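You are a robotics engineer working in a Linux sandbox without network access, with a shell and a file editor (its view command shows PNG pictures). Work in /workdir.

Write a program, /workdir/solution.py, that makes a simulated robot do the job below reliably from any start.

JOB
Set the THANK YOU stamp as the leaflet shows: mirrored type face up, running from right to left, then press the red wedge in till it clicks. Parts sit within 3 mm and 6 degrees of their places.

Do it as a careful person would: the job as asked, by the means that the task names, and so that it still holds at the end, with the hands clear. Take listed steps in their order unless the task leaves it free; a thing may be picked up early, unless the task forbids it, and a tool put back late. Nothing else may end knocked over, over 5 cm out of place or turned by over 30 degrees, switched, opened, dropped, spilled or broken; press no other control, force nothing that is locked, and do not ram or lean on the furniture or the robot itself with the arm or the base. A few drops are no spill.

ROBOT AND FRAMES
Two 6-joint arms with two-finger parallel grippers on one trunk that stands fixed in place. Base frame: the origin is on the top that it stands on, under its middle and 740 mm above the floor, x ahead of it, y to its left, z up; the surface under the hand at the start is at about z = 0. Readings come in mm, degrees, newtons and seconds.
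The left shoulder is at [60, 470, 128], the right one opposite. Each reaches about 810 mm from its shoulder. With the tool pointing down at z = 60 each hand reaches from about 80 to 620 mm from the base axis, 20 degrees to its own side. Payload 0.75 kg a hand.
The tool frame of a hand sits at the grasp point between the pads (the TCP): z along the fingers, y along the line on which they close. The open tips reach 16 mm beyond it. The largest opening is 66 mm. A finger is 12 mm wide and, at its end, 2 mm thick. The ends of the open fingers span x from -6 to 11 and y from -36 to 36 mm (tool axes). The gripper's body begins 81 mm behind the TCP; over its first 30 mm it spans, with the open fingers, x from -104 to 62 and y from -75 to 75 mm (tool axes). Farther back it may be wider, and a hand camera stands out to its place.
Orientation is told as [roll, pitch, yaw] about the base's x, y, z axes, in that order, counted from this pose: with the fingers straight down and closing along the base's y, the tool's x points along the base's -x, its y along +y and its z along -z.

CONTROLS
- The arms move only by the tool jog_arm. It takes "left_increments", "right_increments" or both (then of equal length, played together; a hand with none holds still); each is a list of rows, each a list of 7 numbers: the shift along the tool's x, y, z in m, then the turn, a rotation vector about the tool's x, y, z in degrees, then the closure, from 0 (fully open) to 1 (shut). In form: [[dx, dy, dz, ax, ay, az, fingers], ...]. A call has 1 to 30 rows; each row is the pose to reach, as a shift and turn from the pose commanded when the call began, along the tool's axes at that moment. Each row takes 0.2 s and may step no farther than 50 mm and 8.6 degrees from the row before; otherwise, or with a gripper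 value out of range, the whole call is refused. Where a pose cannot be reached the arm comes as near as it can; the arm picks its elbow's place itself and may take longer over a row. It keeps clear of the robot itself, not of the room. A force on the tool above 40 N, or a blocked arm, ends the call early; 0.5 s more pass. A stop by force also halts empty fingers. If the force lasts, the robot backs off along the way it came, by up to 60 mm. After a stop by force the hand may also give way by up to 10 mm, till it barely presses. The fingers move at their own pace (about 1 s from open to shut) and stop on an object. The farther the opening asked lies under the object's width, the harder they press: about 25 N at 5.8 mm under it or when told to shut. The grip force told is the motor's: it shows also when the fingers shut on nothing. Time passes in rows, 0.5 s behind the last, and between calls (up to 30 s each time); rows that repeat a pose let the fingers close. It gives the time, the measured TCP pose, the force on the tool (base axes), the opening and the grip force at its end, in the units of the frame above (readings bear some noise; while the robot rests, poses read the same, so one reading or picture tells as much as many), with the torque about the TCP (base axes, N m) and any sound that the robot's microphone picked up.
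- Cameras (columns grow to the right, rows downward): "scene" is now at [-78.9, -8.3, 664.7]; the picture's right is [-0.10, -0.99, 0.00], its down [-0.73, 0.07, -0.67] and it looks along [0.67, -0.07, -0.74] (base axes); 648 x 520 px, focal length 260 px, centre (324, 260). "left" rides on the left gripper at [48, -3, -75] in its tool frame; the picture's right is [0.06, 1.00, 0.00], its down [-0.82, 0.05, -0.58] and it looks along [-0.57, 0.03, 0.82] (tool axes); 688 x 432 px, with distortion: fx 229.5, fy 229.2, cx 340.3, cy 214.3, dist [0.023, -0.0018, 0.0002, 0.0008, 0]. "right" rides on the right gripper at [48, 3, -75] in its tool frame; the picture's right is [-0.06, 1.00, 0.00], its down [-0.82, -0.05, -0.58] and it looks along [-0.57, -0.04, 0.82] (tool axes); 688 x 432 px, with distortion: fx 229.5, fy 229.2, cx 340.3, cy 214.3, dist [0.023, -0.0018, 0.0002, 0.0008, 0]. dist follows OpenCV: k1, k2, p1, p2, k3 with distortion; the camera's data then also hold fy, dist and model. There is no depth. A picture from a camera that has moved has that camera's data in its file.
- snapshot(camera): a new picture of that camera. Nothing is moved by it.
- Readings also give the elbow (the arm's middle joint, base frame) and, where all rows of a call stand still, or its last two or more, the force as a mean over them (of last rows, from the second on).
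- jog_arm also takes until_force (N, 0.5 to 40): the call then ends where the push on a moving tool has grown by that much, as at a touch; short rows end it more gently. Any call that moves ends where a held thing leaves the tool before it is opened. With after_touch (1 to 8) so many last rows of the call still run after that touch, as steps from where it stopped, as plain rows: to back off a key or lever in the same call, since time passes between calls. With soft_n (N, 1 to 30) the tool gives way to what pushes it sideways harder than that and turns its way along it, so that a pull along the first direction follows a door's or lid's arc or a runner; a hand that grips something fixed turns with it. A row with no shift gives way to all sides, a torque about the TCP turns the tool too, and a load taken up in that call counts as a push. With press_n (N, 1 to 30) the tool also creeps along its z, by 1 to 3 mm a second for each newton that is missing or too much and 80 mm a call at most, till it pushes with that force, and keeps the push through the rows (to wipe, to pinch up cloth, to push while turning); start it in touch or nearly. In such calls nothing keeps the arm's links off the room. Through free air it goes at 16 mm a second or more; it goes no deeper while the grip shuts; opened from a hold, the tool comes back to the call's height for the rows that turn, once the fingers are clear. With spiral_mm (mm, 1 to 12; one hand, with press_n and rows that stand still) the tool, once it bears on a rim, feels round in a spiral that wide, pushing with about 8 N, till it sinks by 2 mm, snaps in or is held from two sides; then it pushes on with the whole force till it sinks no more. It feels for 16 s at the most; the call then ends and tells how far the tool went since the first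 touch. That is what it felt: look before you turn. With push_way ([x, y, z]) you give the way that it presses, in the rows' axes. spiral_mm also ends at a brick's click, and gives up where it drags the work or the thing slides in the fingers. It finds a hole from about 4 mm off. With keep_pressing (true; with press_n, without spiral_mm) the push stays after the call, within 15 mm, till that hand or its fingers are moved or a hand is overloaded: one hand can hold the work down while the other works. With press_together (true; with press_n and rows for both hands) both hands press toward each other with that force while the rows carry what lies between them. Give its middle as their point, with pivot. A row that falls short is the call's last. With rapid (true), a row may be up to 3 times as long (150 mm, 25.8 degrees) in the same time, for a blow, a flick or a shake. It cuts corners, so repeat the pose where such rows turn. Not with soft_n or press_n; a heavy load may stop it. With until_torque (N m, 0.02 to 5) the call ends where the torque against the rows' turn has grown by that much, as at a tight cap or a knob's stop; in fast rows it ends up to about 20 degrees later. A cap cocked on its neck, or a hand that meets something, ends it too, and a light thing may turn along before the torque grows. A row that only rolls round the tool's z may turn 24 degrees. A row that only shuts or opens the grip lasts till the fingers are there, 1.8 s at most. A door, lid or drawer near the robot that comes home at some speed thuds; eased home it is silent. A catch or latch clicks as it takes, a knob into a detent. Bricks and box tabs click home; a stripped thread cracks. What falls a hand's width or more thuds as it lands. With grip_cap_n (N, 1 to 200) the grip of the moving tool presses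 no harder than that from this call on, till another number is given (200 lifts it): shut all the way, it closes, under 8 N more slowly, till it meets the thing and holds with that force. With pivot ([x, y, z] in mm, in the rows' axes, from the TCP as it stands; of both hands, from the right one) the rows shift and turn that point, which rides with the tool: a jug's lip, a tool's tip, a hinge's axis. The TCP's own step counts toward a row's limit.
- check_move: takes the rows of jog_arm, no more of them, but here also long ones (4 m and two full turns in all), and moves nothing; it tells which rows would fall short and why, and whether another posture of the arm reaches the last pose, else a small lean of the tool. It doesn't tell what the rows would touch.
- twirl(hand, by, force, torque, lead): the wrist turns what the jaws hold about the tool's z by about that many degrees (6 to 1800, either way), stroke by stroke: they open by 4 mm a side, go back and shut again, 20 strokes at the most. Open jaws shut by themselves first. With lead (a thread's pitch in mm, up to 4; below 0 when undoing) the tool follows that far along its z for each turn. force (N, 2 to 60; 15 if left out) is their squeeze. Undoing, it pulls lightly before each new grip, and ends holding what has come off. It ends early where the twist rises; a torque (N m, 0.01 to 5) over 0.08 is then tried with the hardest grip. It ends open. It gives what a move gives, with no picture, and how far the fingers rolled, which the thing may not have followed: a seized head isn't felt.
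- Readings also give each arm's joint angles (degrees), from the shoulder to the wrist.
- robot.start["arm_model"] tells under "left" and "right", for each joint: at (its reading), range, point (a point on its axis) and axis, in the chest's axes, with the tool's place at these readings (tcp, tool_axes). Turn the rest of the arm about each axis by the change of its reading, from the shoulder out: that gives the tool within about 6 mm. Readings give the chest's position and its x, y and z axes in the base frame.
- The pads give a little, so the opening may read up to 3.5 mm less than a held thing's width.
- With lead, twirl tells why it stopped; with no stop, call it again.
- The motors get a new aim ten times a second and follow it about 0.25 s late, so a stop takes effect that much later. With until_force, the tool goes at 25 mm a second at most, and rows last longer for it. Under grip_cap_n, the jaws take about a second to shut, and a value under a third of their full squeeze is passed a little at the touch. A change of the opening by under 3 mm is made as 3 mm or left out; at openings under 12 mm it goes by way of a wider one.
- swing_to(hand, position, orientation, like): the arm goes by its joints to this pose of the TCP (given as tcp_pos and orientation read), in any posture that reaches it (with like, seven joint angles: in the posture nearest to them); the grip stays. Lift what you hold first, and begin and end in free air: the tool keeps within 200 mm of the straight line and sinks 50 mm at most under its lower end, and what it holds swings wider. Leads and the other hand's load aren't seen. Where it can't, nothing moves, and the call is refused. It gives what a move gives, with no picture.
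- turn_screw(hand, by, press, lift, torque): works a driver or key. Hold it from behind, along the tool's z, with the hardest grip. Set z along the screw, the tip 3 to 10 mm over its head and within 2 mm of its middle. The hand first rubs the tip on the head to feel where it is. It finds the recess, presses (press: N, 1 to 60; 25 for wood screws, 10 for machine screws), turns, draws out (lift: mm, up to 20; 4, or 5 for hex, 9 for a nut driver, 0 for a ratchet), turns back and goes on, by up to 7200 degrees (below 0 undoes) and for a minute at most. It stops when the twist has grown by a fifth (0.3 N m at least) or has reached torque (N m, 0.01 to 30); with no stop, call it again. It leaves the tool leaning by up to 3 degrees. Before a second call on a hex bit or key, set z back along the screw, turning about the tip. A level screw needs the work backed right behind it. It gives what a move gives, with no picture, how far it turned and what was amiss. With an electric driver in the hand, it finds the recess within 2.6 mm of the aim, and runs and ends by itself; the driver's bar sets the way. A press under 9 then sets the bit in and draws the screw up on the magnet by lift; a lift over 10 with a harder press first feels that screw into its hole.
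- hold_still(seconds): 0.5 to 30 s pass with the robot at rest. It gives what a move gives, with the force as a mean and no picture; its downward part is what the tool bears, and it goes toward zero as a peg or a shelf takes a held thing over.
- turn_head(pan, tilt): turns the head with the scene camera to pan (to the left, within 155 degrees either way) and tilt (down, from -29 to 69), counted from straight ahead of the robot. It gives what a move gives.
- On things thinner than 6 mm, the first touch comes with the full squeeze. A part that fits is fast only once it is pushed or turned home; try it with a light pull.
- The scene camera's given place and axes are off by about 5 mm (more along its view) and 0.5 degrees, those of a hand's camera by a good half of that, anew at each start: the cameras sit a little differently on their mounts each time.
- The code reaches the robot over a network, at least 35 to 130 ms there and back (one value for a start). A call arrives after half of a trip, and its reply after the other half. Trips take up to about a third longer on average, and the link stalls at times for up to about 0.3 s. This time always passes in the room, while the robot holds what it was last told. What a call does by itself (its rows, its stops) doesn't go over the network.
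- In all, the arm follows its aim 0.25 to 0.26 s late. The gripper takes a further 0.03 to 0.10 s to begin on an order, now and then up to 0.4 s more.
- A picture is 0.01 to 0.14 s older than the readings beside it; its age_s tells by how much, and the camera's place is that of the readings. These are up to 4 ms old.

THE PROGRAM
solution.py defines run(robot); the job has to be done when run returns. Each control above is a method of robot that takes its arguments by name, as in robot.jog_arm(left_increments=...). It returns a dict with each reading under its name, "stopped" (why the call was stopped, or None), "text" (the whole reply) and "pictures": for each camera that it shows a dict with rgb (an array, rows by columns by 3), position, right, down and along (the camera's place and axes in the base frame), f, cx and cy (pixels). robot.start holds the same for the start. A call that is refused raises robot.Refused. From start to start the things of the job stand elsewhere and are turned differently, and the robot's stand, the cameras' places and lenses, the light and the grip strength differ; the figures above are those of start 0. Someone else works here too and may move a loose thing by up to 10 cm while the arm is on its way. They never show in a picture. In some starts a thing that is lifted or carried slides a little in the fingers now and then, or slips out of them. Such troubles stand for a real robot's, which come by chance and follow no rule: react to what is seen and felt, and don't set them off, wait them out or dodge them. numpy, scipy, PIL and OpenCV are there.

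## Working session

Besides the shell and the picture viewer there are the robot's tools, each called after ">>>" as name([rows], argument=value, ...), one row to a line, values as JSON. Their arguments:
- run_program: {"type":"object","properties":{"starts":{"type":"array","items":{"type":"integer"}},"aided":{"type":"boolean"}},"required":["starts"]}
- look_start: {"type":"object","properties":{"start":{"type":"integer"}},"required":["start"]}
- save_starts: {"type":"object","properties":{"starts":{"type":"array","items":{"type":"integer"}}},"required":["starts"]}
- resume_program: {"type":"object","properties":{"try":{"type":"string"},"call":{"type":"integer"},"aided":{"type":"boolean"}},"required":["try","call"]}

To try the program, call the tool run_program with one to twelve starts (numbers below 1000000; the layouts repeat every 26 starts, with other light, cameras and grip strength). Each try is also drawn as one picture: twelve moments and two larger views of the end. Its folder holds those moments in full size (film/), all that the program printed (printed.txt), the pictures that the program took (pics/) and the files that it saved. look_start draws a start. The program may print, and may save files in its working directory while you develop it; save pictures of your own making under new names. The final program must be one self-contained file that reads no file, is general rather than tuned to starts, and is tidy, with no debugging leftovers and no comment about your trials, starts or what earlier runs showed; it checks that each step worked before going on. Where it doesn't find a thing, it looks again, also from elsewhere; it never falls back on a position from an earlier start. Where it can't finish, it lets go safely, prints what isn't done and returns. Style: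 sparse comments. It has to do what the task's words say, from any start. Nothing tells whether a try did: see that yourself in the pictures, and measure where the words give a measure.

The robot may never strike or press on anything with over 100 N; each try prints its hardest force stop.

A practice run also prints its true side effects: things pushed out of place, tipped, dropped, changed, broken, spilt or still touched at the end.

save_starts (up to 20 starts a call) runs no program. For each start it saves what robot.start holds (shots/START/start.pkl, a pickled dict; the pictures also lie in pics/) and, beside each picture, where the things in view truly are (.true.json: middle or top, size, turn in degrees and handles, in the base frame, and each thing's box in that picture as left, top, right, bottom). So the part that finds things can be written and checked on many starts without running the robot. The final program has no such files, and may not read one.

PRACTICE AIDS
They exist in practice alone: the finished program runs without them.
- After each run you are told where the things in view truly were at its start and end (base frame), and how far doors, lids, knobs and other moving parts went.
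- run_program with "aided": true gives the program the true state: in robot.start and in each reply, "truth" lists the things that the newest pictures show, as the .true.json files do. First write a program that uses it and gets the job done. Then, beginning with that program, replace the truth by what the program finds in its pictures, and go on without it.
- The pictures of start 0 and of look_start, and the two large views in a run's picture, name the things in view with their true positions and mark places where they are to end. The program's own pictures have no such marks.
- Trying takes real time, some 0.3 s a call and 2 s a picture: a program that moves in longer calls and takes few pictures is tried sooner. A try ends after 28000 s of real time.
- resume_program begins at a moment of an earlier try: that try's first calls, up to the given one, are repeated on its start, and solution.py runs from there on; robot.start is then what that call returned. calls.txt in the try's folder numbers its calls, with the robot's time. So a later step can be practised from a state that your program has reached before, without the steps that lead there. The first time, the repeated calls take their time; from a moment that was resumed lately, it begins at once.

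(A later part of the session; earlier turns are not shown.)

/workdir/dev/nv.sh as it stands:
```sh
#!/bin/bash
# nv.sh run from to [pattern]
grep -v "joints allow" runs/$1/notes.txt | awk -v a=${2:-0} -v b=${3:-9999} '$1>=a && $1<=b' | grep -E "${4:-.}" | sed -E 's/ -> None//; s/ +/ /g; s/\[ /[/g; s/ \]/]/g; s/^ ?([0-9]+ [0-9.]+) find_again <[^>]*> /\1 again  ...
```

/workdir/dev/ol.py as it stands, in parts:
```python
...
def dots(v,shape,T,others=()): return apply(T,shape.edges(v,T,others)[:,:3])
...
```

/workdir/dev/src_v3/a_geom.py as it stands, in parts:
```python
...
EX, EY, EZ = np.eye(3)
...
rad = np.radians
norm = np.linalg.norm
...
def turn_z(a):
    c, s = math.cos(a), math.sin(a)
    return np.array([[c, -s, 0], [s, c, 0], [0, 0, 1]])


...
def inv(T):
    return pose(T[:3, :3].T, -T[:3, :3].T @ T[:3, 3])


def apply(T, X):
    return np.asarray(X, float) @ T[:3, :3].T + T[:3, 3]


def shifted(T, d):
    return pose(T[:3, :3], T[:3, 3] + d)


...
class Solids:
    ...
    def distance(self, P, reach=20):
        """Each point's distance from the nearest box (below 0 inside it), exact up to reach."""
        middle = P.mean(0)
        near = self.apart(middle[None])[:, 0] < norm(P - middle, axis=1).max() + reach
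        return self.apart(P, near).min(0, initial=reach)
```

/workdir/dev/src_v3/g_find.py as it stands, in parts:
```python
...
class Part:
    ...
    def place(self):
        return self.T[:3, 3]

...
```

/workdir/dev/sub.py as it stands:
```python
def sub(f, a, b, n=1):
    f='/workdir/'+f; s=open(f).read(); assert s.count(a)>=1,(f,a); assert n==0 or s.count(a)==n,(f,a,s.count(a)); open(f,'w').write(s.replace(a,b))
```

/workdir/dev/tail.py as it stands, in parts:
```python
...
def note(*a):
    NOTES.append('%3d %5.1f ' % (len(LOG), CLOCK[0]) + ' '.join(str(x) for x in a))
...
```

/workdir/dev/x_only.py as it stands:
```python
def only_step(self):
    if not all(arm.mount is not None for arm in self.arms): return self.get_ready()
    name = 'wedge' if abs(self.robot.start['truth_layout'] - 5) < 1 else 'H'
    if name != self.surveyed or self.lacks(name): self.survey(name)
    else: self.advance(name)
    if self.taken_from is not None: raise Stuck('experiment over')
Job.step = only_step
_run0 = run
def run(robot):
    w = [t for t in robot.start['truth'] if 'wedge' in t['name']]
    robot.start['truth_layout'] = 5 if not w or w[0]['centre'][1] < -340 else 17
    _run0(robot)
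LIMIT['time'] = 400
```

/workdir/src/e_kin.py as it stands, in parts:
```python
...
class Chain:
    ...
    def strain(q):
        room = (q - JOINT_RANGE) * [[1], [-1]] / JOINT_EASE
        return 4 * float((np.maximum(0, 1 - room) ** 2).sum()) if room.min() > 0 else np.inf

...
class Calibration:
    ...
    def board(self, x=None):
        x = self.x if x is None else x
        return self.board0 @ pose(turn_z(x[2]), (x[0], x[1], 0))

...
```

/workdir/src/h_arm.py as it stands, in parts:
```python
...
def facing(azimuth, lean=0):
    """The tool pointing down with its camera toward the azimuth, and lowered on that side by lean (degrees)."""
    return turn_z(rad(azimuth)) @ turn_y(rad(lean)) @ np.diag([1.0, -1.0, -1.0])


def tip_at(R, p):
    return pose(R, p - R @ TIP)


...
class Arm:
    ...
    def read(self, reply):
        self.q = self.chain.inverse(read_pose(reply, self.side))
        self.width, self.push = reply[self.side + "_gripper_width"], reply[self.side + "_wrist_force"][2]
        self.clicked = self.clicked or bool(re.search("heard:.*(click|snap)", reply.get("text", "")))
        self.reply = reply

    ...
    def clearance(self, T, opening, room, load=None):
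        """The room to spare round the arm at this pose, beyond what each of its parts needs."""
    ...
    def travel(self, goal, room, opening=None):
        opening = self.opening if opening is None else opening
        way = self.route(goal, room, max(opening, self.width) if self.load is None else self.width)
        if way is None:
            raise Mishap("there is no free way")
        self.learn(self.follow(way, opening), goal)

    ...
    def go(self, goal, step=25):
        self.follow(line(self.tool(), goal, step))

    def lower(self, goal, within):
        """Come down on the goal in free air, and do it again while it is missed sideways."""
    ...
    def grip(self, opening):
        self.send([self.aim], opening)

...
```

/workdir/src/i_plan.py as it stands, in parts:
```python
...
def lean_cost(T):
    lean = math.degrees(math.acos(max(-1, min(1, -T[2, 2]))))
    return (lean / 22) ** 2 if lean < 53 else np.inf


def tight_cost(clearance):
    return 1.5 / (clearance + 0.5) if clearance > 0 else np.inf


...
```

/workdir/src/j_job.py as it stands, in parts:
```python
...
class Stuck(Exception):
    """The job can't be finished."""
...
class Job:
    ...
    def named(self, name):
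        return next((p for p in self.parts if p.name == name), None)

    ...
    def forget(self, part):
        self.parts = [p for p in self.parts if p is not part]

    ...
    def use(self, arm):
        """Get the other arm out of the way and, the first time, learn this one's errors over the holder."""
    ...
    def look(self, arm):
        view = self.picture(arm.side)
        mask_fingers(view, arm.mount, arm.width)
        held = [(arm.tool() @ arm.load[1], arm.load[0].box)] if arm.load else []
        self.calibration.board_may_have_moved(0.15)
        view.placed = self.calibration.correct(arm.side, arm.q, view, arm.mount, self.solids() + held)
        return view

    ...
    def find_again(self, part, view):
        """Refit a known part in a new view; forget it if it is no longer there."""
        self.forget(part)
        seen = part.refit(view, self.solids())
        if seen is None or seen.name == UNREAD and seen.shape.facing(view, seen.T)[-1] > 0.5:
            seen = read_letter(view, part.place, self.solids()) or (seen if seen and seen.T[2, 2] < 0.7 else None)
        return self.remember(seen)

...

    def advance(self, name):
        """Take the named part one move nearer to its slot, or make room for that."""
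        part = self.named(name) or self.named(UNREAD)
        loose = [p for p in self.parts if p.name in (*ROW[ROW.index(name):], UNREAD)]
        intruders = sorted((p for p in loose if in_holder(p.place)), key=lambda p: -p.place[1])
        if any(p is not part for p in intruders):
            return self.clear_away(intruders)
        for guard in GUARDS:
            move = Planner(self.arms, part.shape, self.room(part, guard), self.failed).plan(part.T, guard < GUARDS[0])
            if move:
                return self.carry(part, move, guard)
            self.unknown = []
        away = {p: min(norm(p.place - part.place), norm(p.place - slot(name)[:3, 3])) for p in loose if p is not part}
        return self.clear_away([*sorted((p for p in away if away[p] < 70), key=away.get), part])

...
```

>>> run_program(starts=[5,31,57,83,109,17,43], aided=true)

```text
start 5: the program ran to its end; ended at 170 s after 77 calls; force stops 0; side effects: none; picture: runs/020_start5/film.png
truly, at the start (base frame, mm): letter t block middle [255.0, 299.0, 12.0], turned -110.0 degrees; letter h block middle [220.0, -311.0, 20.0], turned -22.0 degrees; letter a block middle [201.0, -214.0, 20.0], turned 19.0 degrees; letter n block middle [328.0, 306.0, 12.0], turned -6.0 degrees; letter k block middle [180.0, -261.0, 20.0], turned -46.0 degrees; heart block middle [107.0, 186.0, 16.0], turned 144.0 degrees; letter y block middle [246.0, 217.0, 20.0], turned -38.0 degrees; letter o block middle [345.0, 163.0, 12.0], turned -42.0 degrees; letter u block middle [249.0, -218.0, 20.0], turned -152.0 degrees; locking wedge middle [127.0, -364.0, 7.0], turned 21.0 degrees; leaflet middle [468.0, -143.0, 133.0], turned -93.0 degrees; letter l block middle [257.0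, -256.0, 20.0], turned -87.0 degrees; letter e block middle [177.0, 170.0, 20.0], turned -95.0 degrees; stamp holder middle [202.0, -43.0, 19.0], turned -90.0 degrees; type board middle [217.0, -43.0, 8.0], turned -90.0 degrees
truly, at the end (base frame, mm): letter t block middle [255.0, 299.0, 12.0], turned -110.0 degrees; letter h block middle [277.0, -308.0, 20.0], turned -14.0 degrees; letter a block middle [201.0, -214.0, 20.0], turned 19.0 degrees; letter n block middle [328.0, 306.0, 12.0], turned -6.0 degrees; letter k block middle [180.0, -261.0, 20.0], turned -46.0 degrees; heart block middle [107.0, 186.0, 16.0], turned 144.0 degrees; letter y block middle [246.0, 217.0, 20.0], turned -38.0 degrees; letter o block middle [345.0, 163.0, 12.0], turned -42.0 degrees; letter u block middle [249.0, -218.0, 20.0], turned -152.0 degrees; locking wedge middle [148.0, -133.0, 15.0], turned 0.0 degrees; letter l block middle [257.0, -256.0, 20.0], turned -87.0 degrees; letter e block middle [177.0, 170.0, 20.0], turned -95.0 degrees; leaflet middle [468.0, -143.0, 133.0], turned -93.0 degrees; stamp holder middle [202.0, -43.0, 19.0], turned -90.0 degrees; type board middle [217.0, -43.0, 8.0], turned -90.0 degrees
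Not done: experiment over; T isn't seen in its place; H isn't seen in its place; A isn't seen in its place; N isn't seen in its place; K isn't seen in its place; heart isn't seen in its place; Y isn't seen in its place; O isn't seen in its place; U isn't seen in its place; wedge isn't seen in its place; the wedge hasn't clicked
calls 77 sim 170 real 219 cpu 53 mishaps [' 51 take the grip missed']

start 31: the program ran to its end; ended at 110 s after 56 calls; force stops 0; side effects: none; picture: runs/020_start31/film.png
truly, at the start (base frame, mm): letter t block middle [255.0, 299.0, 12.0], turned -110.0 degrees; letter h block middle [220.0, -311.0, 20.0], turned -21.0 degrees; letter a block middle [201.0, -214.0, 20.0], turned 19.0 degrees; letter n block middle [327.0, 306.0, 12.0], turned -6.0 degrees; letter k block middle [180.0, -261.0, 20.0], turned -46.0 degrees; heart block middle [107.0, 186.0, 16.0], turned 144.0 degrees; letter y block middle [246.0, 217.0, 20.0], turned -38.0 degrees; letter o block middle [345.0, 163.0, 12.0], turned -42.0 degrees; letter u block middle [249.0, -218.0, 20.0], turned -152.0 degrees; locking wedge middle [127.0, -364.0, 7.0], turned 21.0 degrees; leaflet middle [468.0, -142.0, 133.0], turned -93.0 degrees; letter l block middle [257.0, -256.0, 20.0], turned -87.0 degrees; stamp holder middle [202.0, -43.0, 19.0], turned -90.0 degrees; type board middle [217.0, -43.0, 8.0], turned -90.0 degrees; letter e block middle [177.0, 170.0, 20.0], turned -95.0 degrees
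truly, at the end (base frame, mm): letter t block middle [255.0, 299.0, 12.0], turned -110.0 degrees; letter h block middle [220.0, -311.0, 20.0], turned -21.0 degrees; letter a block middle [201.0, -214.0, 20.0], turned 19.0 degrees; letter n block middle [327.0, 306.0, 12.0], turned -6.0 degrees; letter k block middle [180.0, -261.0, 20.0], turned -46.0 degrees; heart block middle [107.0, 186.0, 16.0], turned 144.0 degrees; letter y block middle [246.0, 217.0, 20.0], turned -38.0 degrees; letter o block middle [345.0, 163.0, 12.0], turned -42.0 degrees; letter u block middle [249.0, -218.0, 20.0], turned -152.0 degrees; locking wedge middle [147.0, -134.0, 15.0], turned 0.0 degrees; letter l block middle [257.0, -256.0, 20.0], turned -87.0 degrees; letter e block middle [177.0, 170.0, 20.0], turned -95.0 degrees; leaflet middle [468.0, -142.0, 133.0], turned -93.0 degrees; stamp holder middle [202.0, -43.0, 19.0], turned -90.0 degrees; type board middle [217.0, -43.0, 8.0], turned -90.0 degrees
Not done: experiment over; T isn't seen in its place; H isn't seen in its place; A isn't seen in its place; N isn't seen in its place; K isn't seen in its place; heart isn't seen in its place; Y isn't seen in its place; O isn't seen in its place; U isn't seen in its place; wedge isn't seen in its place; the wedge hasn't clicked
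calls 56 sim 110 real 148 cpu 23 mishaps []

start 57: the program ran to its end; ended at 157 s after 76 calls; force stops 0; side effects: none; picture: runs/020_start57/film.png
truly, at the start (base frame, mm): letter t block middle [255.0, 299.0, 12.0], turned -110.0 degrees; letter h block middle [220.0, -311.0, 20.0], turned -21.0 degrees; letter a block middle [201.0, -214.0, 20.0], turned 19.0 degrees; letter n block middle [327.0, 306.0, 12.0], turned -6.0 degrees; letter k block middle [180.0, -261.0, 20.0], turned -46.0 degrees; heart block middle [107.0, 186.0, 16.0], turned 144.0 degrees; letter y block middle [246.0, 217.0, 20.0], turned -38.0 degrees; letter o block middle [345.0, 163.0, 12.0], turned -42.0 degrees; letter u block middle [249.0, -218.0, 20.0], turned -152.0 degrees; locking wedge middle [127.0, -364.0, 7.0], turned 21.0 degrees; leaflet middle [468.0, -142.0, 133.0], turned -93.0 degrees; letter l block middle [257.0, -256.0, 20.0], turned -87.0 degrees; stamp holder middle [202.0, -43.0, 19.0], turned -90.0 degrees; type board middle [217.0, -43.0, 8.0], turned -90.0 degrees; letter e block middle [177.0, 170.0, 20.0], turned -95.0 degrees
truly, at the end (base frame, mm): letter t block middle [255.0, 299.0, 12.0], turned -110.0 degrees; letter h block middle [220.0, -311.0, 20.0], turned -21.0 degrees; letter a block middle [201.0, -214.0, 20.0], turned 19.0 degrees; letter n block middle [327.0, 306.0, 12.0], turned -6.0 degrees; letter k block middle [180.0, -261.0, 20.0], turned -46.0 degrees; heart block middle [70.0, 237.0, 12.0], turned 145.0 degrees; letter y block middle [246.0, 217.0, 20.0], turned -38.0 degrees; letter o block middle [345.0, 163.0, 12.0], turned -42.0 degrees; letter u block middle [249.0, -218.0, 20.0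], turned -152.0 degrees; locking wedge middle [147.0, -133.0, 15.0], turned 0.0 degrees; letter l block middle [257.0, -256.0, 20.0], turned -87.0 degrees; letter e block middle [177.0, 170.0, 20.0], turned -95.0 degrees; leaflet middle [468.0, -142.0, 133.0], turned -93.0 degrees; stamp holder middle [202.0, -43.0, 19.0], turned -90.0 degrees; type board middle [217.0, -43.0, 8.0], turned -90.0 degrees
Not done: experiment over; T isn't seen in its place; H isn't seen in its place; A isn't seen in its place; N isn't seen in its place; K isn't seen in its place; heart isn't seen in its place; Y isn't seen in its place; O isn't seen in its place; U isn't seen in its place; wedge isn't seen in its place; the wedge hasn't clicked
calls 76 sim 157 real 203 cpu 37 mishaps [' 52 take the grip missed']

start 83: the program ran to its end; ended at 430 s after 103 calls; force stops 0; side effects: none; picture: runs/020_start83/film.png
truly, at the start (base frame, mm): letter t block middle [255.0, 299.0, 12.0], turned -110.0 degrees; letter h block middle [220.0, -311.0, 20.0], turned -22.0 degrees; letter a block middle [201.0, -214.0, 20.0], turned 19.0 degrees; letter n block middle [328.0, 306.0, 12.0], turned -6.0 degrees; letter k block middle [180.0, -261.0, 20.0], turned -46.0 degrees; heart block middle [107.0, 186.0, 16.0], turned 144.0 degrees; letter y block middle [246.0, 217.0, 20.0], turned -38.0 degrees; letter o block middle [345.0, 163.0, 12.0], turned -42.0 degrees; letter u block middle [249.0, -218.0, 20.0], turned -152.0 degrees; locking wedge middle [127.0, -364.0, 7.0], turned 21.0 degrees; leaflet middle [468.0, -143.0, 133.0], turned -93.0 degrees; letter l block middle [257.0, -256.0, 20.0], turned -87.0 degrees; letter e block middle [177.0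, 170.0, 20.0], turned -95.0 degrees; stamp holder middle [202.0, -43.0, 19.0], turned -90.0 degrees; type board middle [217.0, -43.0, 8.0], turned -90.0 degrees
truly, at the end (base frame, mm): letter t block middle [255.0, 299.0, 12.0], turned -110.0 degrees; letter h block middle [220.0, -311.0, 20.0], turned -22.0 degrees; letter a block middle [201.0, -214.0, 20.0], turned 19.0 degrees; letter n block middle [328.0, 306.0, 12.0], turned -6.0 degrees; letter k block middle [180.0, -261.0, 20.0], turned -46.0 degrees; heart block middle [107.0, 186.0, 16.0], turned 144.0 degrees; letter y block middle [246.0, 217.0, 20.0], turned -38.0 degrees; letter o block middle [345.0, 163.0, 12.0], turned -42.0 degrees; letter u block middle [249.0, -218.0, 20.0], turned -152.0 degrees; locking wedge middle [118.0, -363.0, 7.0], turned 22.0 degrees; letter l block middle [257.0, -256.0, 20.0], turned -87.0 degrees; stamp holder middle [202.0, -43.0, 19.0], turned -90.0 degrees; type board middle [217.0, -43.0, 8.0], turned -90.0 degrees; letter e block middle [177.0, 170.0, 20.0], turned -95.0 degrees; leaflet middle [468.0, -143.0, 133.0], turned -93.0 degrees
CK[0] > LIMIT['time']: raise TimeoutError('dev limit')
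                                                                                         ^^^^^^^^^^^^^^^^^^^^^^^^^^^^^^^
TimeoutError: dev limit

calls 103 sim 430 real 566 cpu 255 mishaps [' 45 take the grip missed', ' 60 go a pose is out of reach', ' 62 recover a pose is out of reach', '103ack (most recent call last):\n  File "solutio']

start 109: the program ran to its end; ended at 251 s after 80 calls; force stops 0; side effects: none; picture: runs/020_start109/film.png
truly, at the start (base frame, mm): letter t block middle [255.0, 299.0, 12.0], turned -110.0 degrees; letter h block middle [220.0, -311.0, 20.0], turned -21.0 degrees; letter a block middle [201.0, -214.0, 20.0], turned 19.0 degrees; letter n block middle [327.0, 306.0, 12.0], turned -6.0 degrees; letter k block middle [180.0, -261.0, 20.0], turned -46.0 degrees; heart block middle [107.0, 186.0, 16.0], turned 144.0 degrees; letter y block middle [246.0, 217.0, 20.0], turned -38.0 degrees; letter o block middle [345.0, 163.0, 12.0], turned -42.0 degrees; letter u block middle [249.0, -218.0, 20.0], turned -152.0 degrees; locking wedge middle [127.0, -364.0, 7.0], turned 21.0 degrees; letter e block middle [177.0, 170.0, 20.0], turned -95.0 degrees; leaflet middle [468.0, -142.0, 133.0], turned -93.0 degrees; letter l block middle [257.0, -256.0, 20.0], turned -87.0 degrees; stamp holder middle [202.0, -43.0, 19.0], turned -90.0 degrees; type board middle [217.0, -43.0, 8.0], turned -90.0 degrees
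truly, at the end (base frame, mm): letter t block middle [255.0, 299.0, 12.0], turned -110.0 degrees; letter h block middle [220.0, -311.0, 20.0], turned -21.0 degrees; letter a block middle [201.0, -214.0, 20.0], turned 19.0 degrees; letter n block middle [327.0, 306.0, 12.0], turned -6.0 degrees; letter k block middle [180.0, -261.0, 20.0], turned -46.0 degrees; heart block middle [107.0, 186.0, 16.0], turned 144.0 degrees; letter y block middle [246.0, 217.0, 20.0], turned -38.0 degrees; letter o block middle [345.0, 163.0, 12.0], turned -42.0 degrees; letter u block middle [249.0, -218.0, 20.0], turned -152.0 degrees; locking wedge middle [268.0, -86.0, 15.0], turned 90.0 degrees; letter l block middle [257.0, -256.0, 20.0], turned -87.0 degrees; letter e block middle [177.0, 170.0, 20.0], turned -95.0 degrees; leaflet middle [468.0, -142.0, 133.0], turned -93.0 degrees; stamp holder middle [202.0, -43.0, 19.0], turned -90.0 degrees; type board middle [217.0, -43.0, 8.0], turned -90.0 degrees
Not done: experiment over; T isn't seen in its place; H isn't seen in its place; A isn't seen in its place; N isn't seen in its place; K isn't seen in its place; heart isn't seen in its place; Y isn't seen in its place; O isn't seen in its place; U isn't seen in its place; wedge isn't seen in its place; the wedge hasn't clicked
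calls 80 sim 251 real 332 cpu 113 mishaps [' 45 take the grip missed']

start 17: the program ran to its end; ended at 106 s after 50 calls; force stops 0; side effects: none; picture: runs/020_start17/film.png
truly, at the start (base frame, mm): letter t block middle [346.0, 184.0, 12.0], turned 30.0 degrees; letter h block middle [147.0, -373.0, 12.0], turned -179.0 degrees; letter a block middle [108.0, -281.0, 16.0], turned -134.0 degrees; letter n block middle [311.0, 271.0, 16.0], turned -15.0 degrees; letter k block middle [247.0, -373.0, 12.0], turned -152.0 degrees; heart block middle [195.0, 134.0, 20.0], turned -101.0 degrees; letter y block middle [232.0, 305.0, 12.0], turned -147.0 degrees; letter o block middle [219.0, 219.0, 20.0], turned -164.0 degrees; letter u block middle [232.0, -220.0, 20.0], turned -42.0 degrees; locking wedge middle [109.0, -214.0, 7.0], turned -90.0 degrees; leaflet middle [455.0, -92.0, 133.0], turned -84.0 degrees; stamp holder middle [202.0, -43.0, 19.0], turned -90.0 degrees; type board middle [217.0, -43.0, 8.0], turned -90.0 degrees; letter e block middle [177.0, 170.0, 20.0], turned -95.0 degrees; letter l block middle [257.0, -256.0, 20.0], turned -87.0 degrees
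truly, at the end (base frame, mm): letter t block middle [346.0, 184.0, 12.0], turned 30.0 degrees; letter h block middle [269.0, -43.0, 20.0], turned -90.0 degrees; letter a block middle [108.0, -281.0, 16.0], turned -134.0 degrees; letter n block middle [311.0, 271.0, 16.0], turned -15.0 degrees; letter k block middle [247.0, -373.0, 12.0], turned -152.0 degrees; heart block middle [195.0, 134.0, 20.0], turned -101.0 degrees; letter y block middle [232.0, 305.0, 12.0], turned -147.0 degrees; letter o block middle [219.0, 219.0, 20.0], turned -164.0 degrees; letter u block middle [232.0, -220.0, 20.0], turned -42.0 degrees; locking wedge middle [109.0, -214.0, 7.0], turned -90.0 degrees; letter l block middle [257.0, -256.0, 20.0], turned -87.0 degrees; letter e block middle [177.0, 170.0, 20.0], turned -95.0 degrees; leaflet middle [455.0, -92.0, 133.0], turned -84.0 degrees; stamp holder middle [202.0, -43.0, 19.0], turned -90.0 degrees; type board middle [217.0, -43.0, 8.0], turned -90.0 degrees
Not done: experiment over; T isn't seen in its place; H isn't seen in its place; A isn't seen in its place; N isn't seen in its place; K isn't seen in its place; heart isn't seen in its place; Y isn't seen in its place; O isn't seen in its place; U isn't seen in its place; wedge isn't seen in its place; the wedge hasn't clicked
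calls 50 sim 106 real 127 cpu 20 mishaps []

start 43: the program ran to its end; ended at 117 s after 56 calls; force stops 0; side effects: none; picture: runs/020_start43/film.png
truly, at the start (base frame, mm): letter t block middle [346.0, 184.0, 12.0], turned 30.0 degrees; letter h block middle [147.0, -373.0, 12.0], turned -179.0 degrees; letter a block middle [108.0, -281.0, 16.0], turned -134.0 degrees; letter n block middle [311.0, 271.0, 16.0], turned -15.0 degrees; letter k block middle [247.0, -372.0, 12.0], turned -152.0 degrees; heart block middle [195.0, 134.0, 20.0], turned -101.0 degrees; letter y block middle [232.0, 305.0, 12.0], turned -147.0 degrees; letter o block middle [219.0, 219.0, 20.0], turned -164.0 degrees; letter u block middle [232.0, -220.0, 20.0], turned -42.0 degrees; locking wedge middle [109.0, -214.0, 7.0], turned -90.0 degrees; leaflet middle [455.0, -91.0, 133.0], turned -84.0 degrees; stamp holder middle [202.0, -43.0, 19.0], turned -90.0 degrees; type board middle [217.0, -43.0, 8.0], turned -90.0 degrees; letter l block middle [257.0, -256.0, 20.0], turned -87.0 degrees; letter e block middle [177.0, 170.0, 20.0], turned -95.0 degrees
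truly, at the end (base frame, mm): letter t block middle [346.0, 184.0, 12.0], turned 30.0 degrees; letter h block middle [269.0, -41.0, 20.0], turned -90.0 degrees; letter a block middle [108.0, -281.0, 16.0], turned -134.0 degrees; letter n block middle [311.0, 271.0, 16.0], turned -15.0 degrees; letter k block middle [247.0, -372.0, 12.0], turned -152.0 degrees; heart block middle [195.0, 134.0, 20.0], turned -101.0 degrees; letter y block middle [232.0, 305.0, 12.0], turned -147.0 degrees; letter o block middle [219.0, 219.0, 20.0], turned -164.0 degrees; letter u block middle [232.0, -220.0, 20.0], turned -42.0 degrees; locking wedge middle [109.0, -214.0, 7.0], turned -90.0 degrees; letter l block middle [257.0, -256.0, 20.0], turned -87.0 degrees; letter e block middle [177.0, 170.0, 20.0], turned -95.0 degrees; leaflet middle [455.0, -91.0, 133.0], turned -84.0 degrees; stamp holder middle [202.0, -43.0, 19.0], turned -90.0 degrees; type board middle [217.0, -43.0, 8.0], turned -90.0 degrees
Not done: experiment over; T isn't seen in its place; H isn't seen in its place; A isn't seen in its place; N isn't seen in its place; K isn't seen in its place; heart isn't seen in its place; Y isn't seen in its place; O isn't seen in its place; U isn't seen in its place; wedge isn't seen in its place; the wedge hasn't clicked
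calls 56 sim 117 real 139 cpu 22 mishaps []
```

```bash
cd /workdir && for s in 5 57 83 109 31; do echo == $s; W=190 dev/nv.sh 020_start$s 36 75 'take|again|reaches|lower|go |grip|MISHAP|TEXT|see_load' | grep -v took | head -24; done
```

```text
== 5
 39 69.3 > take <wedge [-74.3 -321.5 7.] yaw-154 tilt90 flat m0.00 q0.56 n2 | err [0.7 -0.5 0.] yaw21 tilt90> <right ('wedge', 'right', 0, 10, -0.5, 3.5) cost45.5 open31 aside [-54. -90. 15.
43 96.4 again view[-56. -313. 153.] -> <wedge [-74.5 -321.5 7.] yaw-70 tilt90 flat m0.00 q0.53 n3 | err [0.5 -0.5 0.] yaw21 tilt90> 
 44 96.4 reaches -> False 
 44 96.4 > take <wedge [-74.5 -321.5 7.] yaw-70 tilt90 flat m0.00 q0.53 n3 | err [0.5 -0.5 0.] yaw21 tilt90> <right ('wedge', 'right', 0, 10, -0.85, 3.5) cost51.3 open28 aside [-54. -90. 15.
46 110.8 again view[-52. -313. 152.] -> <wedge [-74.8 -321.5 7.] yaw22 tilt90 flat m0.00 q0.56 n3 | err [0.2 -0.5 -0.] yaw21 tilt90> 
 47 110.8 reaches -> True 
 49 113.3 lower [-50.3 -312.4 37.9] az-160 lean24 1.2 miss [-0.3 0.5 0.3]  F[1.5, 0.4, 2.4] 
 50 114.7 go [-56.8 -314.9 22.4] az-160 lean24 8 miss [0.8 1.1 1.9]  F[3.7, -0.1, 15.2] 
 51 115.8 grip 0 0.0 
 51 115.8 MISHAP take the grip missed
 61 132.9 > take <wedge [-86.5 -321. 7.] yaw64 tilt90 flat m0.00 q0.46 n2 | err [0.5 -0. -0.] yaw43 tilt90> <right ('wedge', 'right', 0, 10, -0.5, 0) cost44.9 open31 aside [-54. -90. 15.] az
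64 152.5 again view[-73. -306. 150.] UNPLACED -> <wedge [-86.6 -321.1 7.] yaw59 tilt90 flat m0.00 q0.41 n3 | err [0.4 -0.1 0.] yaw43 tilt90> 
 65 152.5 reaches -> True 
 67 155.0 lower [-70.5 -305.4 34.4] az-136 lean24 1.2 miss [-0. 0.2 -0.9]  F[1.1, 0.6, 1.8] 
 68 156.3 go [-75.5 -310.3 18.9] az-136 lean24 8 miss [1.1 0.3 0.6]  F[0.8, 0.7, 3.1] 
 69 157.3 grip 0 23.0 
 71 161.1 see_load True [-0.5 0. -1.2 -0.2 -2.8 0.5] err [0.1 0.3 0.1]
 72 162.4 lower [-38. -89.9 32.7] az-179 lean27 3 miss [1.3 0.7 1.6]  F[-3.4, -4.7, 1.7] 
 73 163.7 go [-38. -89.9 24.5] az-179 lean27 5 miss [-0. -0.2 1.5]  F[1.4, -0.1, 7.5] 
 74 165.5 grip 31.0 31.0 
 75 166.9 go [-38. -89.9 68.] az-179 lean27 miss [0.3 -0.4 -1.6]  F[-0.5, 1.2, -4.0] 
== 57
 44 79.8 > take <wedge [-74.4 -321.5 7.] yaw-171 tilt90 flat m0.00 q0.58 n2 | err [0.6 -0.5 -0.] yaw21 tilt90> <right ('wedge', 'right', 0, 10, -0.85, 3.5) cost49.1 open31 aside [-54. -90. 1
47 98.1 again view[-53. -310. 148.] -> <wedge [-74.8 -321.6 7.] yaw37 tilt90 flat m0.00 q0.58 n1 | err [0.2 -0.6 -0.] yaw21 tilt90> 
 48 98.1 reaches -> True 
 50 100.7 lower [-50.3 -312.5 37.9] az-160 lean24 1.2 miss [0.2 0.4 0.4]  F[0.5, -1.0, 2.8] 
 51 102.0 go [-56.8 -314.9 22.4] az-160 lean24 8 miss [1.6 0.3 1.3]  F[2.9, -1.7, 13.3] 
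 52 103.2 grip 0 0.0 
 52 103.2 MISHAP take the grip missed
 60 118.4 > take <wedge [-85.8 -321.3 7.] yaw72 tilt90 flat m0.00 q0.47 n2 | err [0.2 -0.3 -0.] yaw43 tilt90> <right ('wedge', 'right', 0, 10, -0.5, 0) cost44.9 open31 aside [-54. -90. 15.] 
63 138.7 again view[-73. -304. 145.] UNPLACED -> <wedge [-85.9 -321.3 7.] yaw61 tilt90 flat m0.00 q0.49 n3 | err [0.1 -0.3 -0.] yaw43 tilt90> 
 64 138.7 reaches -> True 
 66 141.2 lower [-69.4 -306.2 34.4] az-137 lean24 1.2 miss [0.4 0.6 -0.1]  F[1.4, 0.3, 3.8] 
 67 142.6 go [-74.5 -310.9 18.9] az-137 lean24 8 miss [0.4 0.3 0.2]  F[0.4, 1.2, 1.9] 
 68 143.7 grip 0 22.8 
 70 147.3 see_load True [-0.4 -0.1 -0.7 -0.1 -3.2 -0.1] err [0.1 -0.3 0.6]
 71 148.6 lower [-38.1 -89.9 32.8] az180 lean27 3 miss [-0. 0.4 2.]  F[-2.7, -3.0, 1.6] 
 72 150.0 go [-38.1 -89.9 24.6] az180 lean27 5 miss [0.1 -0.4 1.7]  F[1.2, -0.6, 8.5] 
 73 151.8 grip 30.8 30.8 
 74 153.1 go [-38.2 -90. 68.4] az-180 lean27 miss [0.5 -0.4 -1.4]  F[-0.1, 0.2, -4.6] 
75 153.1 again view[-46. -87. 153.] -> <wedge [-54.3 -90.2 15.] yaw62 tilt90 flat m0.00 q0.59 n1 | err [0.7 -0.2 0.] yaw0 tilt90> 
== 83
 36 69.5 > take <wedge [-74.2 -321.5 7.] yaw-138 tilt90 flat m0.00 q0.58 n2 | err [0.8 -0.5 -0.] yaw21 tilt90> <right ('wedge', 'right', 0, 10, -0.85, 3.5) cost51.0 open28 aside [-54. -90. 1
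40 91.4 again view[-55. -310. 147.] -> <wedge [-74.5 -321.6 7.] yaw-16 tilt90 flat m0.00 q0.54 n3 | err [0.5 -0.6 -0.] yaw21 tilt90> 
 41 91.4 reaches -> True 
 43 94.3 lower [-50.1 -312.5 37.9] az-160 lean24 1.2 miss [-0.8 -0.1 -0.1]  F[1.5, -0.1, 2.9] 
 44 95.7 go [-56.6 -314.9 22.4] az-160 lean24 8 miss [1.6 0.6 1.4]  F[2.9, -0.4, 11.9] 
 45 96.9 grip 0 0.0 
 45 96.9 MISHAP take the grip missed
 53 112.7 > take <wedge [-83.9 -320.1 7.] yaw145 tilt90 flat m0.00 q0.50 n2 | err [0.1 -0.1 -0.] yaw22 tilt90> <right ('wedge', 'right', 0, 10, -0.85, 3.5) cost54.6 open28 aside [-54. -90. 1
56 139.1 again view[-64. -308. 148.] -> <wedge [-84.1 -320.1 7.] yaw72 tilt90 flat m0.00 q0.46 n3 | err [-0.1 -0.1 -0.] yaw22 tilt90> 
 57 139.1 reaches -> True 
 59 142.0 lower [-60. -310.1 37.9] az-158 lean24 1.2 miss [-0.2 -0.3 0.3]  F[1.3, 0.3, 3.3] 
 60 143.2 TEXT jog_arm None ["right hand out of reach, approached as far as the arm can: row 3 (row 3: the arm would meet the robot's body; short by 5.0 mm and 0.0 degrees)"]
 60 143.2 MISHAP go a pose is out of reach
 61 144.3 grip 33.6 33.5 
 62 145.3 TEXT jog_arm None ["right hand out of reach, approached as far as the arm can: row 2 (row 2: the arm would meet the robot's body; short by 20.0 mm and 0.0 degrees)"]
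 62 145.3 MISHAP recover a pose is out of reach
 63 147.2 grip 38.5 38.5 
 66 150.0 grip 43.5 43.4 
 75 166.2 > take <wedge [-83.8 -320.1 7.] yaw-174 tilt90 flat m0.00 q0.48 n2 | err [0.2 -0.1 -0.] yaw22 tilt90> <right ('wedge', 'right', 0, 10, -0.5, 3.5) cost44.9 open36 aside [-54. -90. 1
== 109
 36 68.9 > take <wedge [-74.2 -321.5 7.] yaw-128 tilt90 flat m0.00 q0.59 n2 | err [0.8 -0.5 0.] yaw21 tilt90> <right ('wedge', 'right', 0, 10, -0.85, 3.5) cost50.0 open31 aside [-54. -90. 15
40 90.6 again view[-56. -308. 156.] -> <wedge [-74.4 -321.5 7.] yaw-64 tilt90 flat m0.00 q0.55 n3 | err [0.6 -0.5 -0.] yaw21 tilt90> 
 41 90.6 reaches -> True 
 43 93.5 lower [-50. -312.4 37.9] az-159 lean24 1.2 miss [0.4 0. 0.2]  F[0.6, 1.1, 2.8] 
 44 94.9 go [-56.5 -314.8 22.4] az-159 lean24 8 miss [1.8 0.9 1.5]  F[4.0, -0.4, 16.8] 
 45 96.1 grip 0 0.0 
 45 96.1 MISHAP take the grip missed
 53 111.8 > take <wedge [-84.1 -315.3 7.] yaw80 tilt90 flat m0.00 q0.52 n2 | err [-0.1 -0.3 -0.] yaw21 tilt90> <right ('wedge', 'right', 0, 43, 0, 3.5) cost51.2 open36 aside [-54. -90. 15.] 
55 135.2 again view[36. -276. 87.] UNPLACED -> <wedge [-84.1 -315.3 7.] yaw71 tilt90 flat m0.00 q0.50 n3 | err [-0.1 -0.3 -0.] yaw21 tilt90> 
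 56 135.2 reaches -> False 
 56 135.2 > take <wedge [-84.1 -315.3 7.] yaw71 tilt90 flat m0.00 q0.50 n3 | err [-0.1 -0.3 -0.] yaw21 tilt90> <right ('wedge', 'right', 0, 10, -0.5, 3.5) cost44.7 open36 aside [-54. -90. 15
59 165.7 again view[-68. -302. 156.] -> <wedge [-84.4 -315.4 7.] yaw23 tilt90 flat m0.00 q0.48 n3 | err [-0.4 -0.4 -0.] yaw21 tilt90> 
 60 165.7 reaches -> False 
 60 165.7 > take <wedge [-84.4 -315.4 7.] yaw23 tilt90 flat m0.00 q0.48 n3 | err [-0.4 -0.4 -0.] yaw21 tilt90> <right ('wedge', 'right', 0, 43, -0.5, 0) cost50.4 open36 aside [-54. -90. 15.]
63 197.5 again view[30. -279. 83.] UNPLACED -> <wedge [-84.4 -315.3 6.9] yaw13 tilt90 flat m0.00 q0.45 n3 | err [-0.4 -0.3 -0.1] yaw21 tilt90> 
 64 197.5 reaches -> False 
 64 197.5 > take <wedge [-84.4 -315.3 6.9] yaw13 tilt90 flat m0.00 q0.45 n3 | err [-0.4 -0.3 -0.1] yaw21 tilt90> <right ('wedge', 'right', 0, 131, 0, 3.5) cost51.8 open26 aside [66. -45. 15.
66 228.2 again view[-107. -268. 146.] -> <wedge [-84.1 -315.3 7.] yaw70 tilt90 flat m0.00 q0.45 n3 | err [-0.1 -0.3 0.] yaw21 tilt90> 
 67 228.2 reaches -> True 
 69 231.0 lower [-92.4 -293.1 31.7] az-69 lean40 1.2 miss [-0.1 0.7 -0.1]  F[-1.2, 1.5, 1.9] 
 70 232.4 go [-88.6 -303.3 18.7] az-69 lean40 8 miss [-0.9 1.1 0.6]  F[-3.2, 2.8, 12.9] 
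 71 233.4 grip 0 20.0 
 73 237.9 see_load True [-0. -0.3 -1. -0.1 1. -0.1] err [-0. 0.3 0.4]
 74 239.3 lower [52.7 -45.3 33.8] az-0 lean39 3 miss [-0.7 -1.1 -0.4]  F[-0.3, 1.4, 3.0] 
== 31
 39 70.6 > take <wedge [-74.3 -321.4 7.] yaw91 tilt90 flat m0.00 q0.62 n2 | err [0.7 -0.4 -0.] yaw21 tilt90> <right ('wedge', 'right', 0, 10, -0.85, 3.5) cost49.6 open31 aside [-54. -90. 15.
43 91.9 again view[-50. -309. 151.] -> <wedge [-74.8 -321.6 7.] yaw33 tilt90 flat m0.00 q0.58 n1 | err [0.2 -0.6 -0.] yaw21 tilt90> 
 44 91.9 reaches -> True 
 46 94.5 lower [-50.4 -312.4 37.9] az-160 lean24 1.2 miss [0. -0.1 -0.5]  F[1.2, 0.7, 2.5] 
 47 95.9 go [-56.8 -314.9 22.4] az-160 lean24 8 miss [0.7 0.2 1.3]  F[1.0, -0.8, 12.2] 
 48 96.8 grip 0 22.8 
 50 100.4 see_load True [-0.2 -0.1 -0.8 0. -1.1 -0.3] err [0.5 -0.1 0.5]
 51 101.7 lower [-34.3 -89.9 37.7] az180 lean25 3 miss [-0.5 -0.1 0.1]  F[0.9, 0.6, 3.7] 
 52 103.1 go [-34.3 -89.9 29.5] az180 lean25 5 miss [-0.5 -0.8 1.2]  F[-1.5, -5.5, 9.6] 
 53 104.9 grip 30.8 30.8 
 54 106.2 go [-34.8 -90.6 72.6] az180 lean26 miss [0.1 0.4 -1.1]  F[-0.3, 0.2, -3.7] 
55 106.2 again view[-42. -87. 160.] -> <wedge [-55. -91. 15.] yaw167 tilt90 flat m0.00 q0.70 n1 | err [0. -0. 0.] yaw0 tilt90> 
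```

```bash
cd /workdir/dev && python - <<'E'
from sub import sub
sub('src/j_job.py','''    def advance(self, name):
''','''    def drag_out(self, part):
        """Draw a part away from a shoulder with the shut fingers on its top; tells whether there is a way to."""
        def top(part):
            return np.r_[part.place[:2], apply(part.T, part.shape.corners)[:, 2].max()] + 2 * out + way / 20
        arm = self.arms[int(part.place[1] < 0)]
        out = (part.place - apply(inv(self.calibration.board()), arm.chain.shoulder)) * [1, 1, 0]
        far, out = norm(out), out / norm(out)
        body, room = apply(part.T, part.shape.dots.reshape(-1, 3)) + 2 * EZ, self.room(part, 100)
        ways = [40 * turn_z(rad(a)) @ out for a in sorted(range(-80, 81, 10), key=abs)]
        way = next((w for w in ways if min(self.room(part, 0).distance(body + t * w).min() for t in (0.3, 0.6, 1)) > 1), None)
        if far > 160 or way is None or self.failed.count(part.name) > 2:
            return False
        self.failed.append(part.name)
        tools = [tip_at(facing(azimuth, lean), top(part)) for azimuth in range(0, 360, 15) for lean in (-30, -15, 0, 15, 30)]
        tool = min(tools, key=lambda T: lean_cost(T) + max(arm.strain(P) + 30 * tight_cost(arm.clearance(P, 0, room))
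                                                           for P in (shifted(T, 2 * EZ), shifted(T, way + 2 * EZ))))
        self.use(arm)
        arm.travel(shifted(tool, 40 * EZ), self.room(), 24)
        seen = self.find_again(part, self.look(arm))
        self.surveyed = None
        if seen and norm(seen.place - part.place) < 6:
            tool = tip_at(tool[:3, :3], top(seen))
            arm.grip(0)
            arm.lower(shifted(tool, 8 * EZ), 1.2)
            self.forget(seen)
            arm.go(shifted(tool, -EZ), 4)
            arm.go(shifted(tool, way - EZ), 5)
            arm.go(shifted(tool, way + 45 * EZ))
        return True

    def advance(self, name):
''')
s=open('x_only.py').read()
s=s.replace("    else: self.advance(name)\n    if self.taken_from is not None: raise Stuck('experiment over')","    elif self.failed: raise Stuck('experiment over')\n    else: note('drag', self.drag_out(self.named(name))); self.failed.append(0)")
open('x_drag.py','w').write(s)
E
cd ..; ./build.sh dev/x_drag.py
```

```text
1883 solution.py
```

>>> run_program(starts=[5,83,109,17,43], aided=true)

```text
start 5: the program ran to its end; ended at 82 s after 47 calls; force stops 0; side effects: none; picture: runs/021_start5/film.png
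truly, at the start (base frame, mm): letter t block middle [255.0, 299.0, 12.0], turned -110.0 degrees; letter h block middle [220.0, -311.0, 20.0], turned -22.0 degrees; letter a block middle [201.0, -214.0, 20.0], turned 19.0 degrees; letter n block middle [328.0, 306.0, 12.0], turned -6.0 degrees; letter k block middle [180.0, -261.0, 20.0], turned -46.0 degrees; heart block middle [107.0, 186.0, 16.0], turned 144.0 degrees; letter y block middle [246.0, 217.0, 20.0], turned -38.0 degrees; letter o block middle [345.0, 163.0, 12.0], turned -42.0 degrees; letter u block middle [249.0, -218.0, 20.0], turned -152.0 degrees; locking wedge middle [127.0, -364.0, 7.0], turned 21.0 degrees; leaflet middle [468.0, -143.0, 133.0], turned -93.0 degrees; letter l block middle [257.0, -256.0, 20.0], turned -87.0 degrees; letter e block middle [177.0, 170.0, 20.0], turned -95.0 degrees; stamp holder middle [202.0, -43.0, 19.0], turned -90.0 degrees; type board middle [217.0, -43.0, 8.0], turned -90.0 degrees
truly, at the end (base frame, mm): letter t block middle [255.0, 299.0, 12.0], turned -110.0 degrees; letter h block middle [220.0, -311.0, 20.0], turned -22.0 degrees; letter a block middle [201.0, -214.0, 20.0], turned 19.0 degrees; letter n block middle [328.0, 306.0, 12.0], turned -6.0 degrees; letter k block middle [180.0, -261.0, 20.0], turned -46.0 degrees; heart block middle [107.0, 186.0, 16.0], turned 144.0 degrees; letter y block middle [246.0, 217.0, 20.0], turned -38.0 degrees; letter o block middle [345.0, 163.0, 12.0], turned -42.0 degrees; letter u block middle [249.0, -218.0, 20.0], turned -152.0 degrees; locking wedge middle [127.0, -364.0, 7.0], turned 21.0 degrees; letter l block middle [257.0, -256.0, 20.0], turned -87.0 degrees; letter e block middle [177.0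, 170.0, 20.0], turned -95.0 degrees; leaflet middle [468.0, -143.0, 133.0], turned -93.0 degrees; stamp holder middle [202.0, -43.0, 19.0], turned -90.0 degrees; type board middle [217.0, -43.0, 8.0], turned -90.0 degrees
Not done: experiment over; T isn't seen in its place; H isn't seen in its place; A isn't seen in its place; N isn't seen in its place; K isn't seen in its place; heart isn't seen in its place; Y isn't seen in its place; O isn't seen in its place; U isn't seen in its place; wedge isn't seen in its place; the wedge hasn't clicked
calls 47 sim 82 real 123 cpu 9 mishaps [' 42 travel a pose is out of reach']

start 83: the program ran to its end; ended at 86 s after 46 calls; force stops 0; side effects: none; picture: runs/021_start83/film.png
truly, at the start (base frame, mm): letter t block middle [255.0, 299.0, 12.0], turned -110.0 degrees; letter h block middle [220.0, -311.0, 20.0], turned -22.0 degrees; letter a block middle [201.0, -214.0, 20.0], turned 19.0 degrees; letter n block middle [328.0, 306.0, 12.0], turned -6.0 degrees; letter k block middle [180.0, -261.0, 20.0], turned -46.0 degrees; heart block middle [107.0, 186.0, 16.0], turned 144.0 degrees; letter y block middle [246.0, 217.0, 20.0], turned -38.0 degrees; letter o block middle [345.0, 163.0, 12.0], turned -42.0 degrees; letter u block middle [249.0, -218.0, 20.0], turned -152.0 degrees; locking wedge middle [127.0, -364.0, 7.0], turned 21.0 degrees; leaflet middle [468.0, -143.0, 133.0], turned -93.0 degrees; letter l block middle [257.0, -256.0, 20.0], turned -87.0 degrees; letter e block middle [177.0, 170.0, 20.0], turned -95.0 degrees; stamp holder middle [202.0, -43.0, 19.0], turned -90.0 degrees; type board middle [217.0, -43.0, 8.0], turned -90.0 degrees
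truly, at the end (base frame, mm): letter t block middle [255.0, 299.0, 12.0], turned -110.0 degrees; letter h block middle [220.0, -311.0, 20.0], turned -22.0 degrees; letter a block middle [201.0, -214.0, 20.0], turned 19.0 degrees; letter n block middle [328.0, 306.0, 12.0], turned -6.0 degrees; letter k block middle [180.0, -261.0, 20.0], turned -46.0 degrees; heart block middle [107.0, 186.0, 16.0], turned 144.0 degrees; letter y block middle [246.0, 217.0, 20.0], turned -38.0 degrees; letter o block middle [345.0, 163.0, 12.0], turned -42.0 degrees; letter u block middle [249.0, -218.0, 20.0], turned -152.0 degrees; locking wedge middle [127.0, -364.0, 7.0], turned 21.0 degrees; letter l block middle [257.0, -256.0, 20.0], turned -87.0 degrees; letter e block middle [177.0, 170.0, 20.0], turned -95.0 degrees; leaflet middle [468.0, -143.0, 133.0], turned -93.0 degrees; stamp holder middle [202.0, -43.0, 19.0], turned -90.0 degrees; type board middle [217.0, -43.0, 8.0], turned -90.0 degrees
Not done: experiment over; T isn't seen in its place; H isn't seen in its place; A isn't seen in its place; N isn't seen in its place; K isn't seen in its place; heart isn't seen in its place; Y isn't seen in its place; O isn't seen in its place; U isn't seen in its place; wedge isn't seen in its place; the wedge hasn't clicked
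calls 46 sim 86 real 141 cpu 9 mishaps [' 41 travel a pose is out of reach']

start 109: the program ran to its end; ended at 85 s after 46 calls; force stops 0; side effects: none; picture: runs/021_start109/film.png
truly, at the start (base frame, mm): letter t block middle [255.0, 299.0, 12.0], turned -110.0 degrees; letter h block middle [220.0, -311.0, 20.0], turned -21.0 degrees; letter a block middle [201.0, -214.0, 20.0], turned 19.0 degrees; letter n block middle [327.0, 306.0, 12.0], turned -6.0 degrees; letter k block middle [180.0, -261.0, 20.0], turned -46.0 degrees; heart block middle [107.0, 186.0, 16.0], turned 144.0 degrees; letter y block middle [246.0, 217.0, 20.0], turned -38.0 degrees; letter o block middle [345.0, 163.0, 12.0], turned -42.0 degrees; letter u block middle [249.0, -218.0, 20.0], turned -152.0 degrees; locking wedge middle [127.0, -364.0, 7.0], turned 21.0 degrees; letter e block middle [177.0, 170.0, 20.0], turned -95.0 degrees; leaflet middle [468.0, -142.0, 133.0], turned -93.0 degrees; letter l block middle [257.0, -256.0, 20.0], turned -87.0 degrees; stamp holder middle [202.0, -43.0, 19.0], turned -90.0 degrees; type board middle [217.0, -43.0, 8.0], turned -90.0 degrees
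truly, at the end (base frame, mm): letter t block middle [255.0, 299.0, 12.0], turned -110.0 degrees; letter h block middle [220.0, -311.0, 20.0], turned -21.0 degrees; letter a block middle [201.0, -214.0, 20.0], turned 19.0 degrees; letter n block middle [327.0, 306.0, 12.0], turned -6.0 degrees; letter k block middle [180.0, -261.0, 20.0], turned -46.0 degrees; heart block middle [107.0, 186.0, 16.0], turned 144.0 degrees; letter y block middle [246.0, 217.0, 20.0], turned -38.0 degrees; letter o block middle [345.0, 163.0, 12.0], turned -42.0 degrees; letter u block middle [249.0, -218.0, 20.0], turned -152.0 degrees; locking wedge middle [127.0, -364.0, 7.0], turned 21.0 degrees; letter l block middle [257.0, -256.0, 20.0], turned -87.0 degrees; letter e block middle [177.0, 170.0, 20.0], turned -95.0 degrees; leaflet middle [468.0, -142.0, 133.0], turned -93.0 degrees; stamp holder middle [202.0, -43.0, 19.0], turned -90.0 degrees; type board middle [217.0, -43.0, 8.0], turned -90.0 degrees
Not done: experiment over; T isn't seen in its place; H isn't seen in its place; A isn't seen in its place; N isn't seen in its place; K isn't seen in its place; heart isn't seen in its place; Y isn't seen in its place; O isn't seen in its place; U isn't seen in its place; wedge isn't seen in its place; the wedge hasn't clicked
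calls 46 sim 85 real 141 cpu 10 mishaps [' 41 travel a pose is out of reach']

start 17: the program ran to its end; ended at 79 s after 42 calls; force stops 0; side effects: none; picture: runs/021_start17/film.png
truly, at the start (base frame, mm): letter t block middle [346.0, 184.0, 12.0], turned 30.0 degrees; letter h block middle [147.0, -373.0, 12.0], turned -179.0 degrees; letter a block middle [108.0, -281.0, 16.0], turned -134.0 degrees; letter n block middle [311.0, 271.0, 16.0], turned -15.0 degrees; letter k block middle [247.0, -373.0, 12.0], turned -152.0 degrees; heart block middle [195.0, 134.0, 20.0], turned -101.0 degrees; letter y block middle [232.0, 305.0, 12.0], turned -147.0 degrees; letter o block middle [219.0, 219.0, 20.0], turned -164.0 degrees; letter u block middle [232.0, -220.0, 20.0], turned -42.0 degrees; locking wedge middle [109.0, -214.0, 7.0], turned -90.0 degrees; leaflet middle [455.0, -92.0, 133.0], turned -84.0 degrees; stamp holder middle [202.0, -43.0, 19.0], turned -90.0 degrees; type board middle [217.0, -43.0, 8.0], turned -90.0 degrees; letter e block middle [177.0, 170.0, 20.0], turned -95.0 degrees; letter l block middle [257.0, -256.0, 20.0], turned -87.0 degrees
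truly, at the end (base frame, mm): letter t block middle [346.0, 184.0, 12.0], turned 30.0 degrees; letter h block middle [147.0, -373.0, 12.0], turned -179.0 degrees; letter a block middle [108.0, -281.0, 16.0], turned -134.0 degrees; letter n block middle [311.0, 271.0, 16.0], turned -15.0 degrees; letter k block middle [247.0, -373.0, 12.0], turned -152.0 degrees; heart block middle [195.0, 134.0, 20.0], turned -101.0 degrees; letter y block middle [232.0, 305.0, 12.0], turned -147.0 degrees; letter o block middle [219.0, 219.0, 20.0], turned -164.0 degrees; letter u block middle [232.0, -220.0, 20.0], turned -42.0 degrees; locking wedge middle [109.0, -214.0, 7.0], turned -90.0 degrees; letter l block middle [257.0, -256.0, 20.0], turned -87.0 degrees; letter e block middle [177.0, 170.0, 20.0], turned -95.0 degrees; leaflet middle [455.0, -92.0, 133.0], turned -84.0 degrees; stamp holder middle [202.0, -43.0, 19.0], turned -90.0 degrees; type board middle [217.0, -43.0, 8.0], turned -90.0 degrees
Not done: experiment over; T isn't seen in its place; H isn't seen in its place; A isn't seen in its place; N isn't seen in its place; K isn't seen in its place; heart isn't seen in its place; Y isn't seen in its place; O isn't seen in its place; U isn't seen in its place; wedge isn't seen in its place; the wedge hasn't clicked
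calls 42 sim 79 real 128 cpu 11 mishaps [' 37 travel a pose is out of reach']

start 43: the program ran to its end; ended at 86 s after 45 calls; force stops 0; side effects: none; picture: runs/021_start43/film.png
truly, at the start (base frame, mm): letter t block middle [346.0, 184.0, 12.0], turned 30.0 degrees; letter h block middle [147.0, -373.0, 12.0], turned -179.0 degrees; letter a block middle [108.0, -281.0, 16.0], turned -134.0 degrees; letter n block middle [311.0, 271.0, 16.0], turned -15.0 degrees; letter k block middle [247.0, -372.0, 12.0], turned -152.0 degrees; heart block middle [195.0, 134.0, 20.0], turned -101.0 degrees; letter y block middle [232.0, 305.0, 12.0], turned -147.0 degrees; letter o block middle [219.0, 219.0, 20.0], turned -164.0 degrees; letter u block middle [232.0, -220.0, 20.0], turned -42.0 degrees; locking wedge middle [109.0, -214.0, 7.0], turned -90.0 degrees; leaflet middle [455.0, -91.0, 133.0], turned -84.0 degrees; stamp holder middle [202.0, -43.0, 19.0], turned -90.0 degrees; type board middle [217.0, -43.0, 8.0], turned -90.0 degrees; letter l block middle [257.0, -256.0, 20.0], turned -87.0 degrees; letter e block middle [177.0, 170.0, 20.0], turned -95.0 degrees
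truly, at the end (base frame, mm): letter t block middle [346.0, 184.0, 12.0], turned 30.0 degrees; letter h block middle [147.0, -373.0, 12.0], turned -179.0 degrees; letter a block middle [108.0, -281.0, 16.0], turned -134.0 degrees; letter n block middle [311.0, 271.0, 16.0], turned -15.0 degrees; letter k block middle [247.0, -372.0, 12.0], turned -152.0 degrees; heart block middle [195.0, 134.0, 20.0], turned -101.0 degrees; letter y block middle [232.0, 305.0, 12.0], turned -147.0 degrees; letter o block middle [219.0, 219.0, 20.0], turned -164.0 degrees; letter u block middle [232.0, -220.0, 20.0], turned -42.0 degrees; locking wedge middle [109.0, -214.0, 7.0], turned -90.0 degrees; letter l block middle [257.0, -256.0, 20.0], turned -87.0 degrees; letter e block middle [177.0, 170.0, 20.0], turned -95.0 degrees; leaflet middle [455.0, -91.0, 133.0], turned -84.0 degrees; stamp holder middle [202.0, -43.0, 19.0], turned -90.0 degrees; type board middle [217.0, -43.0, 8.0], turned -90.0 degrees
Not done: experiment over; T isn't seen in its place; H isn't seen in its place; A isn't seen in its place; N isn't seen in its place; K isn't seen in its place; heart isn't seen in its place; Y isn't seen in its place; O isn't seen in its place; U isn't seen in its place; wedge isn't seen in its place; the wedge hasn't clicked
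calls 45 sim 86 real 141 cpu 12 mishaps [' 40 travel a pose is out of reach']
```

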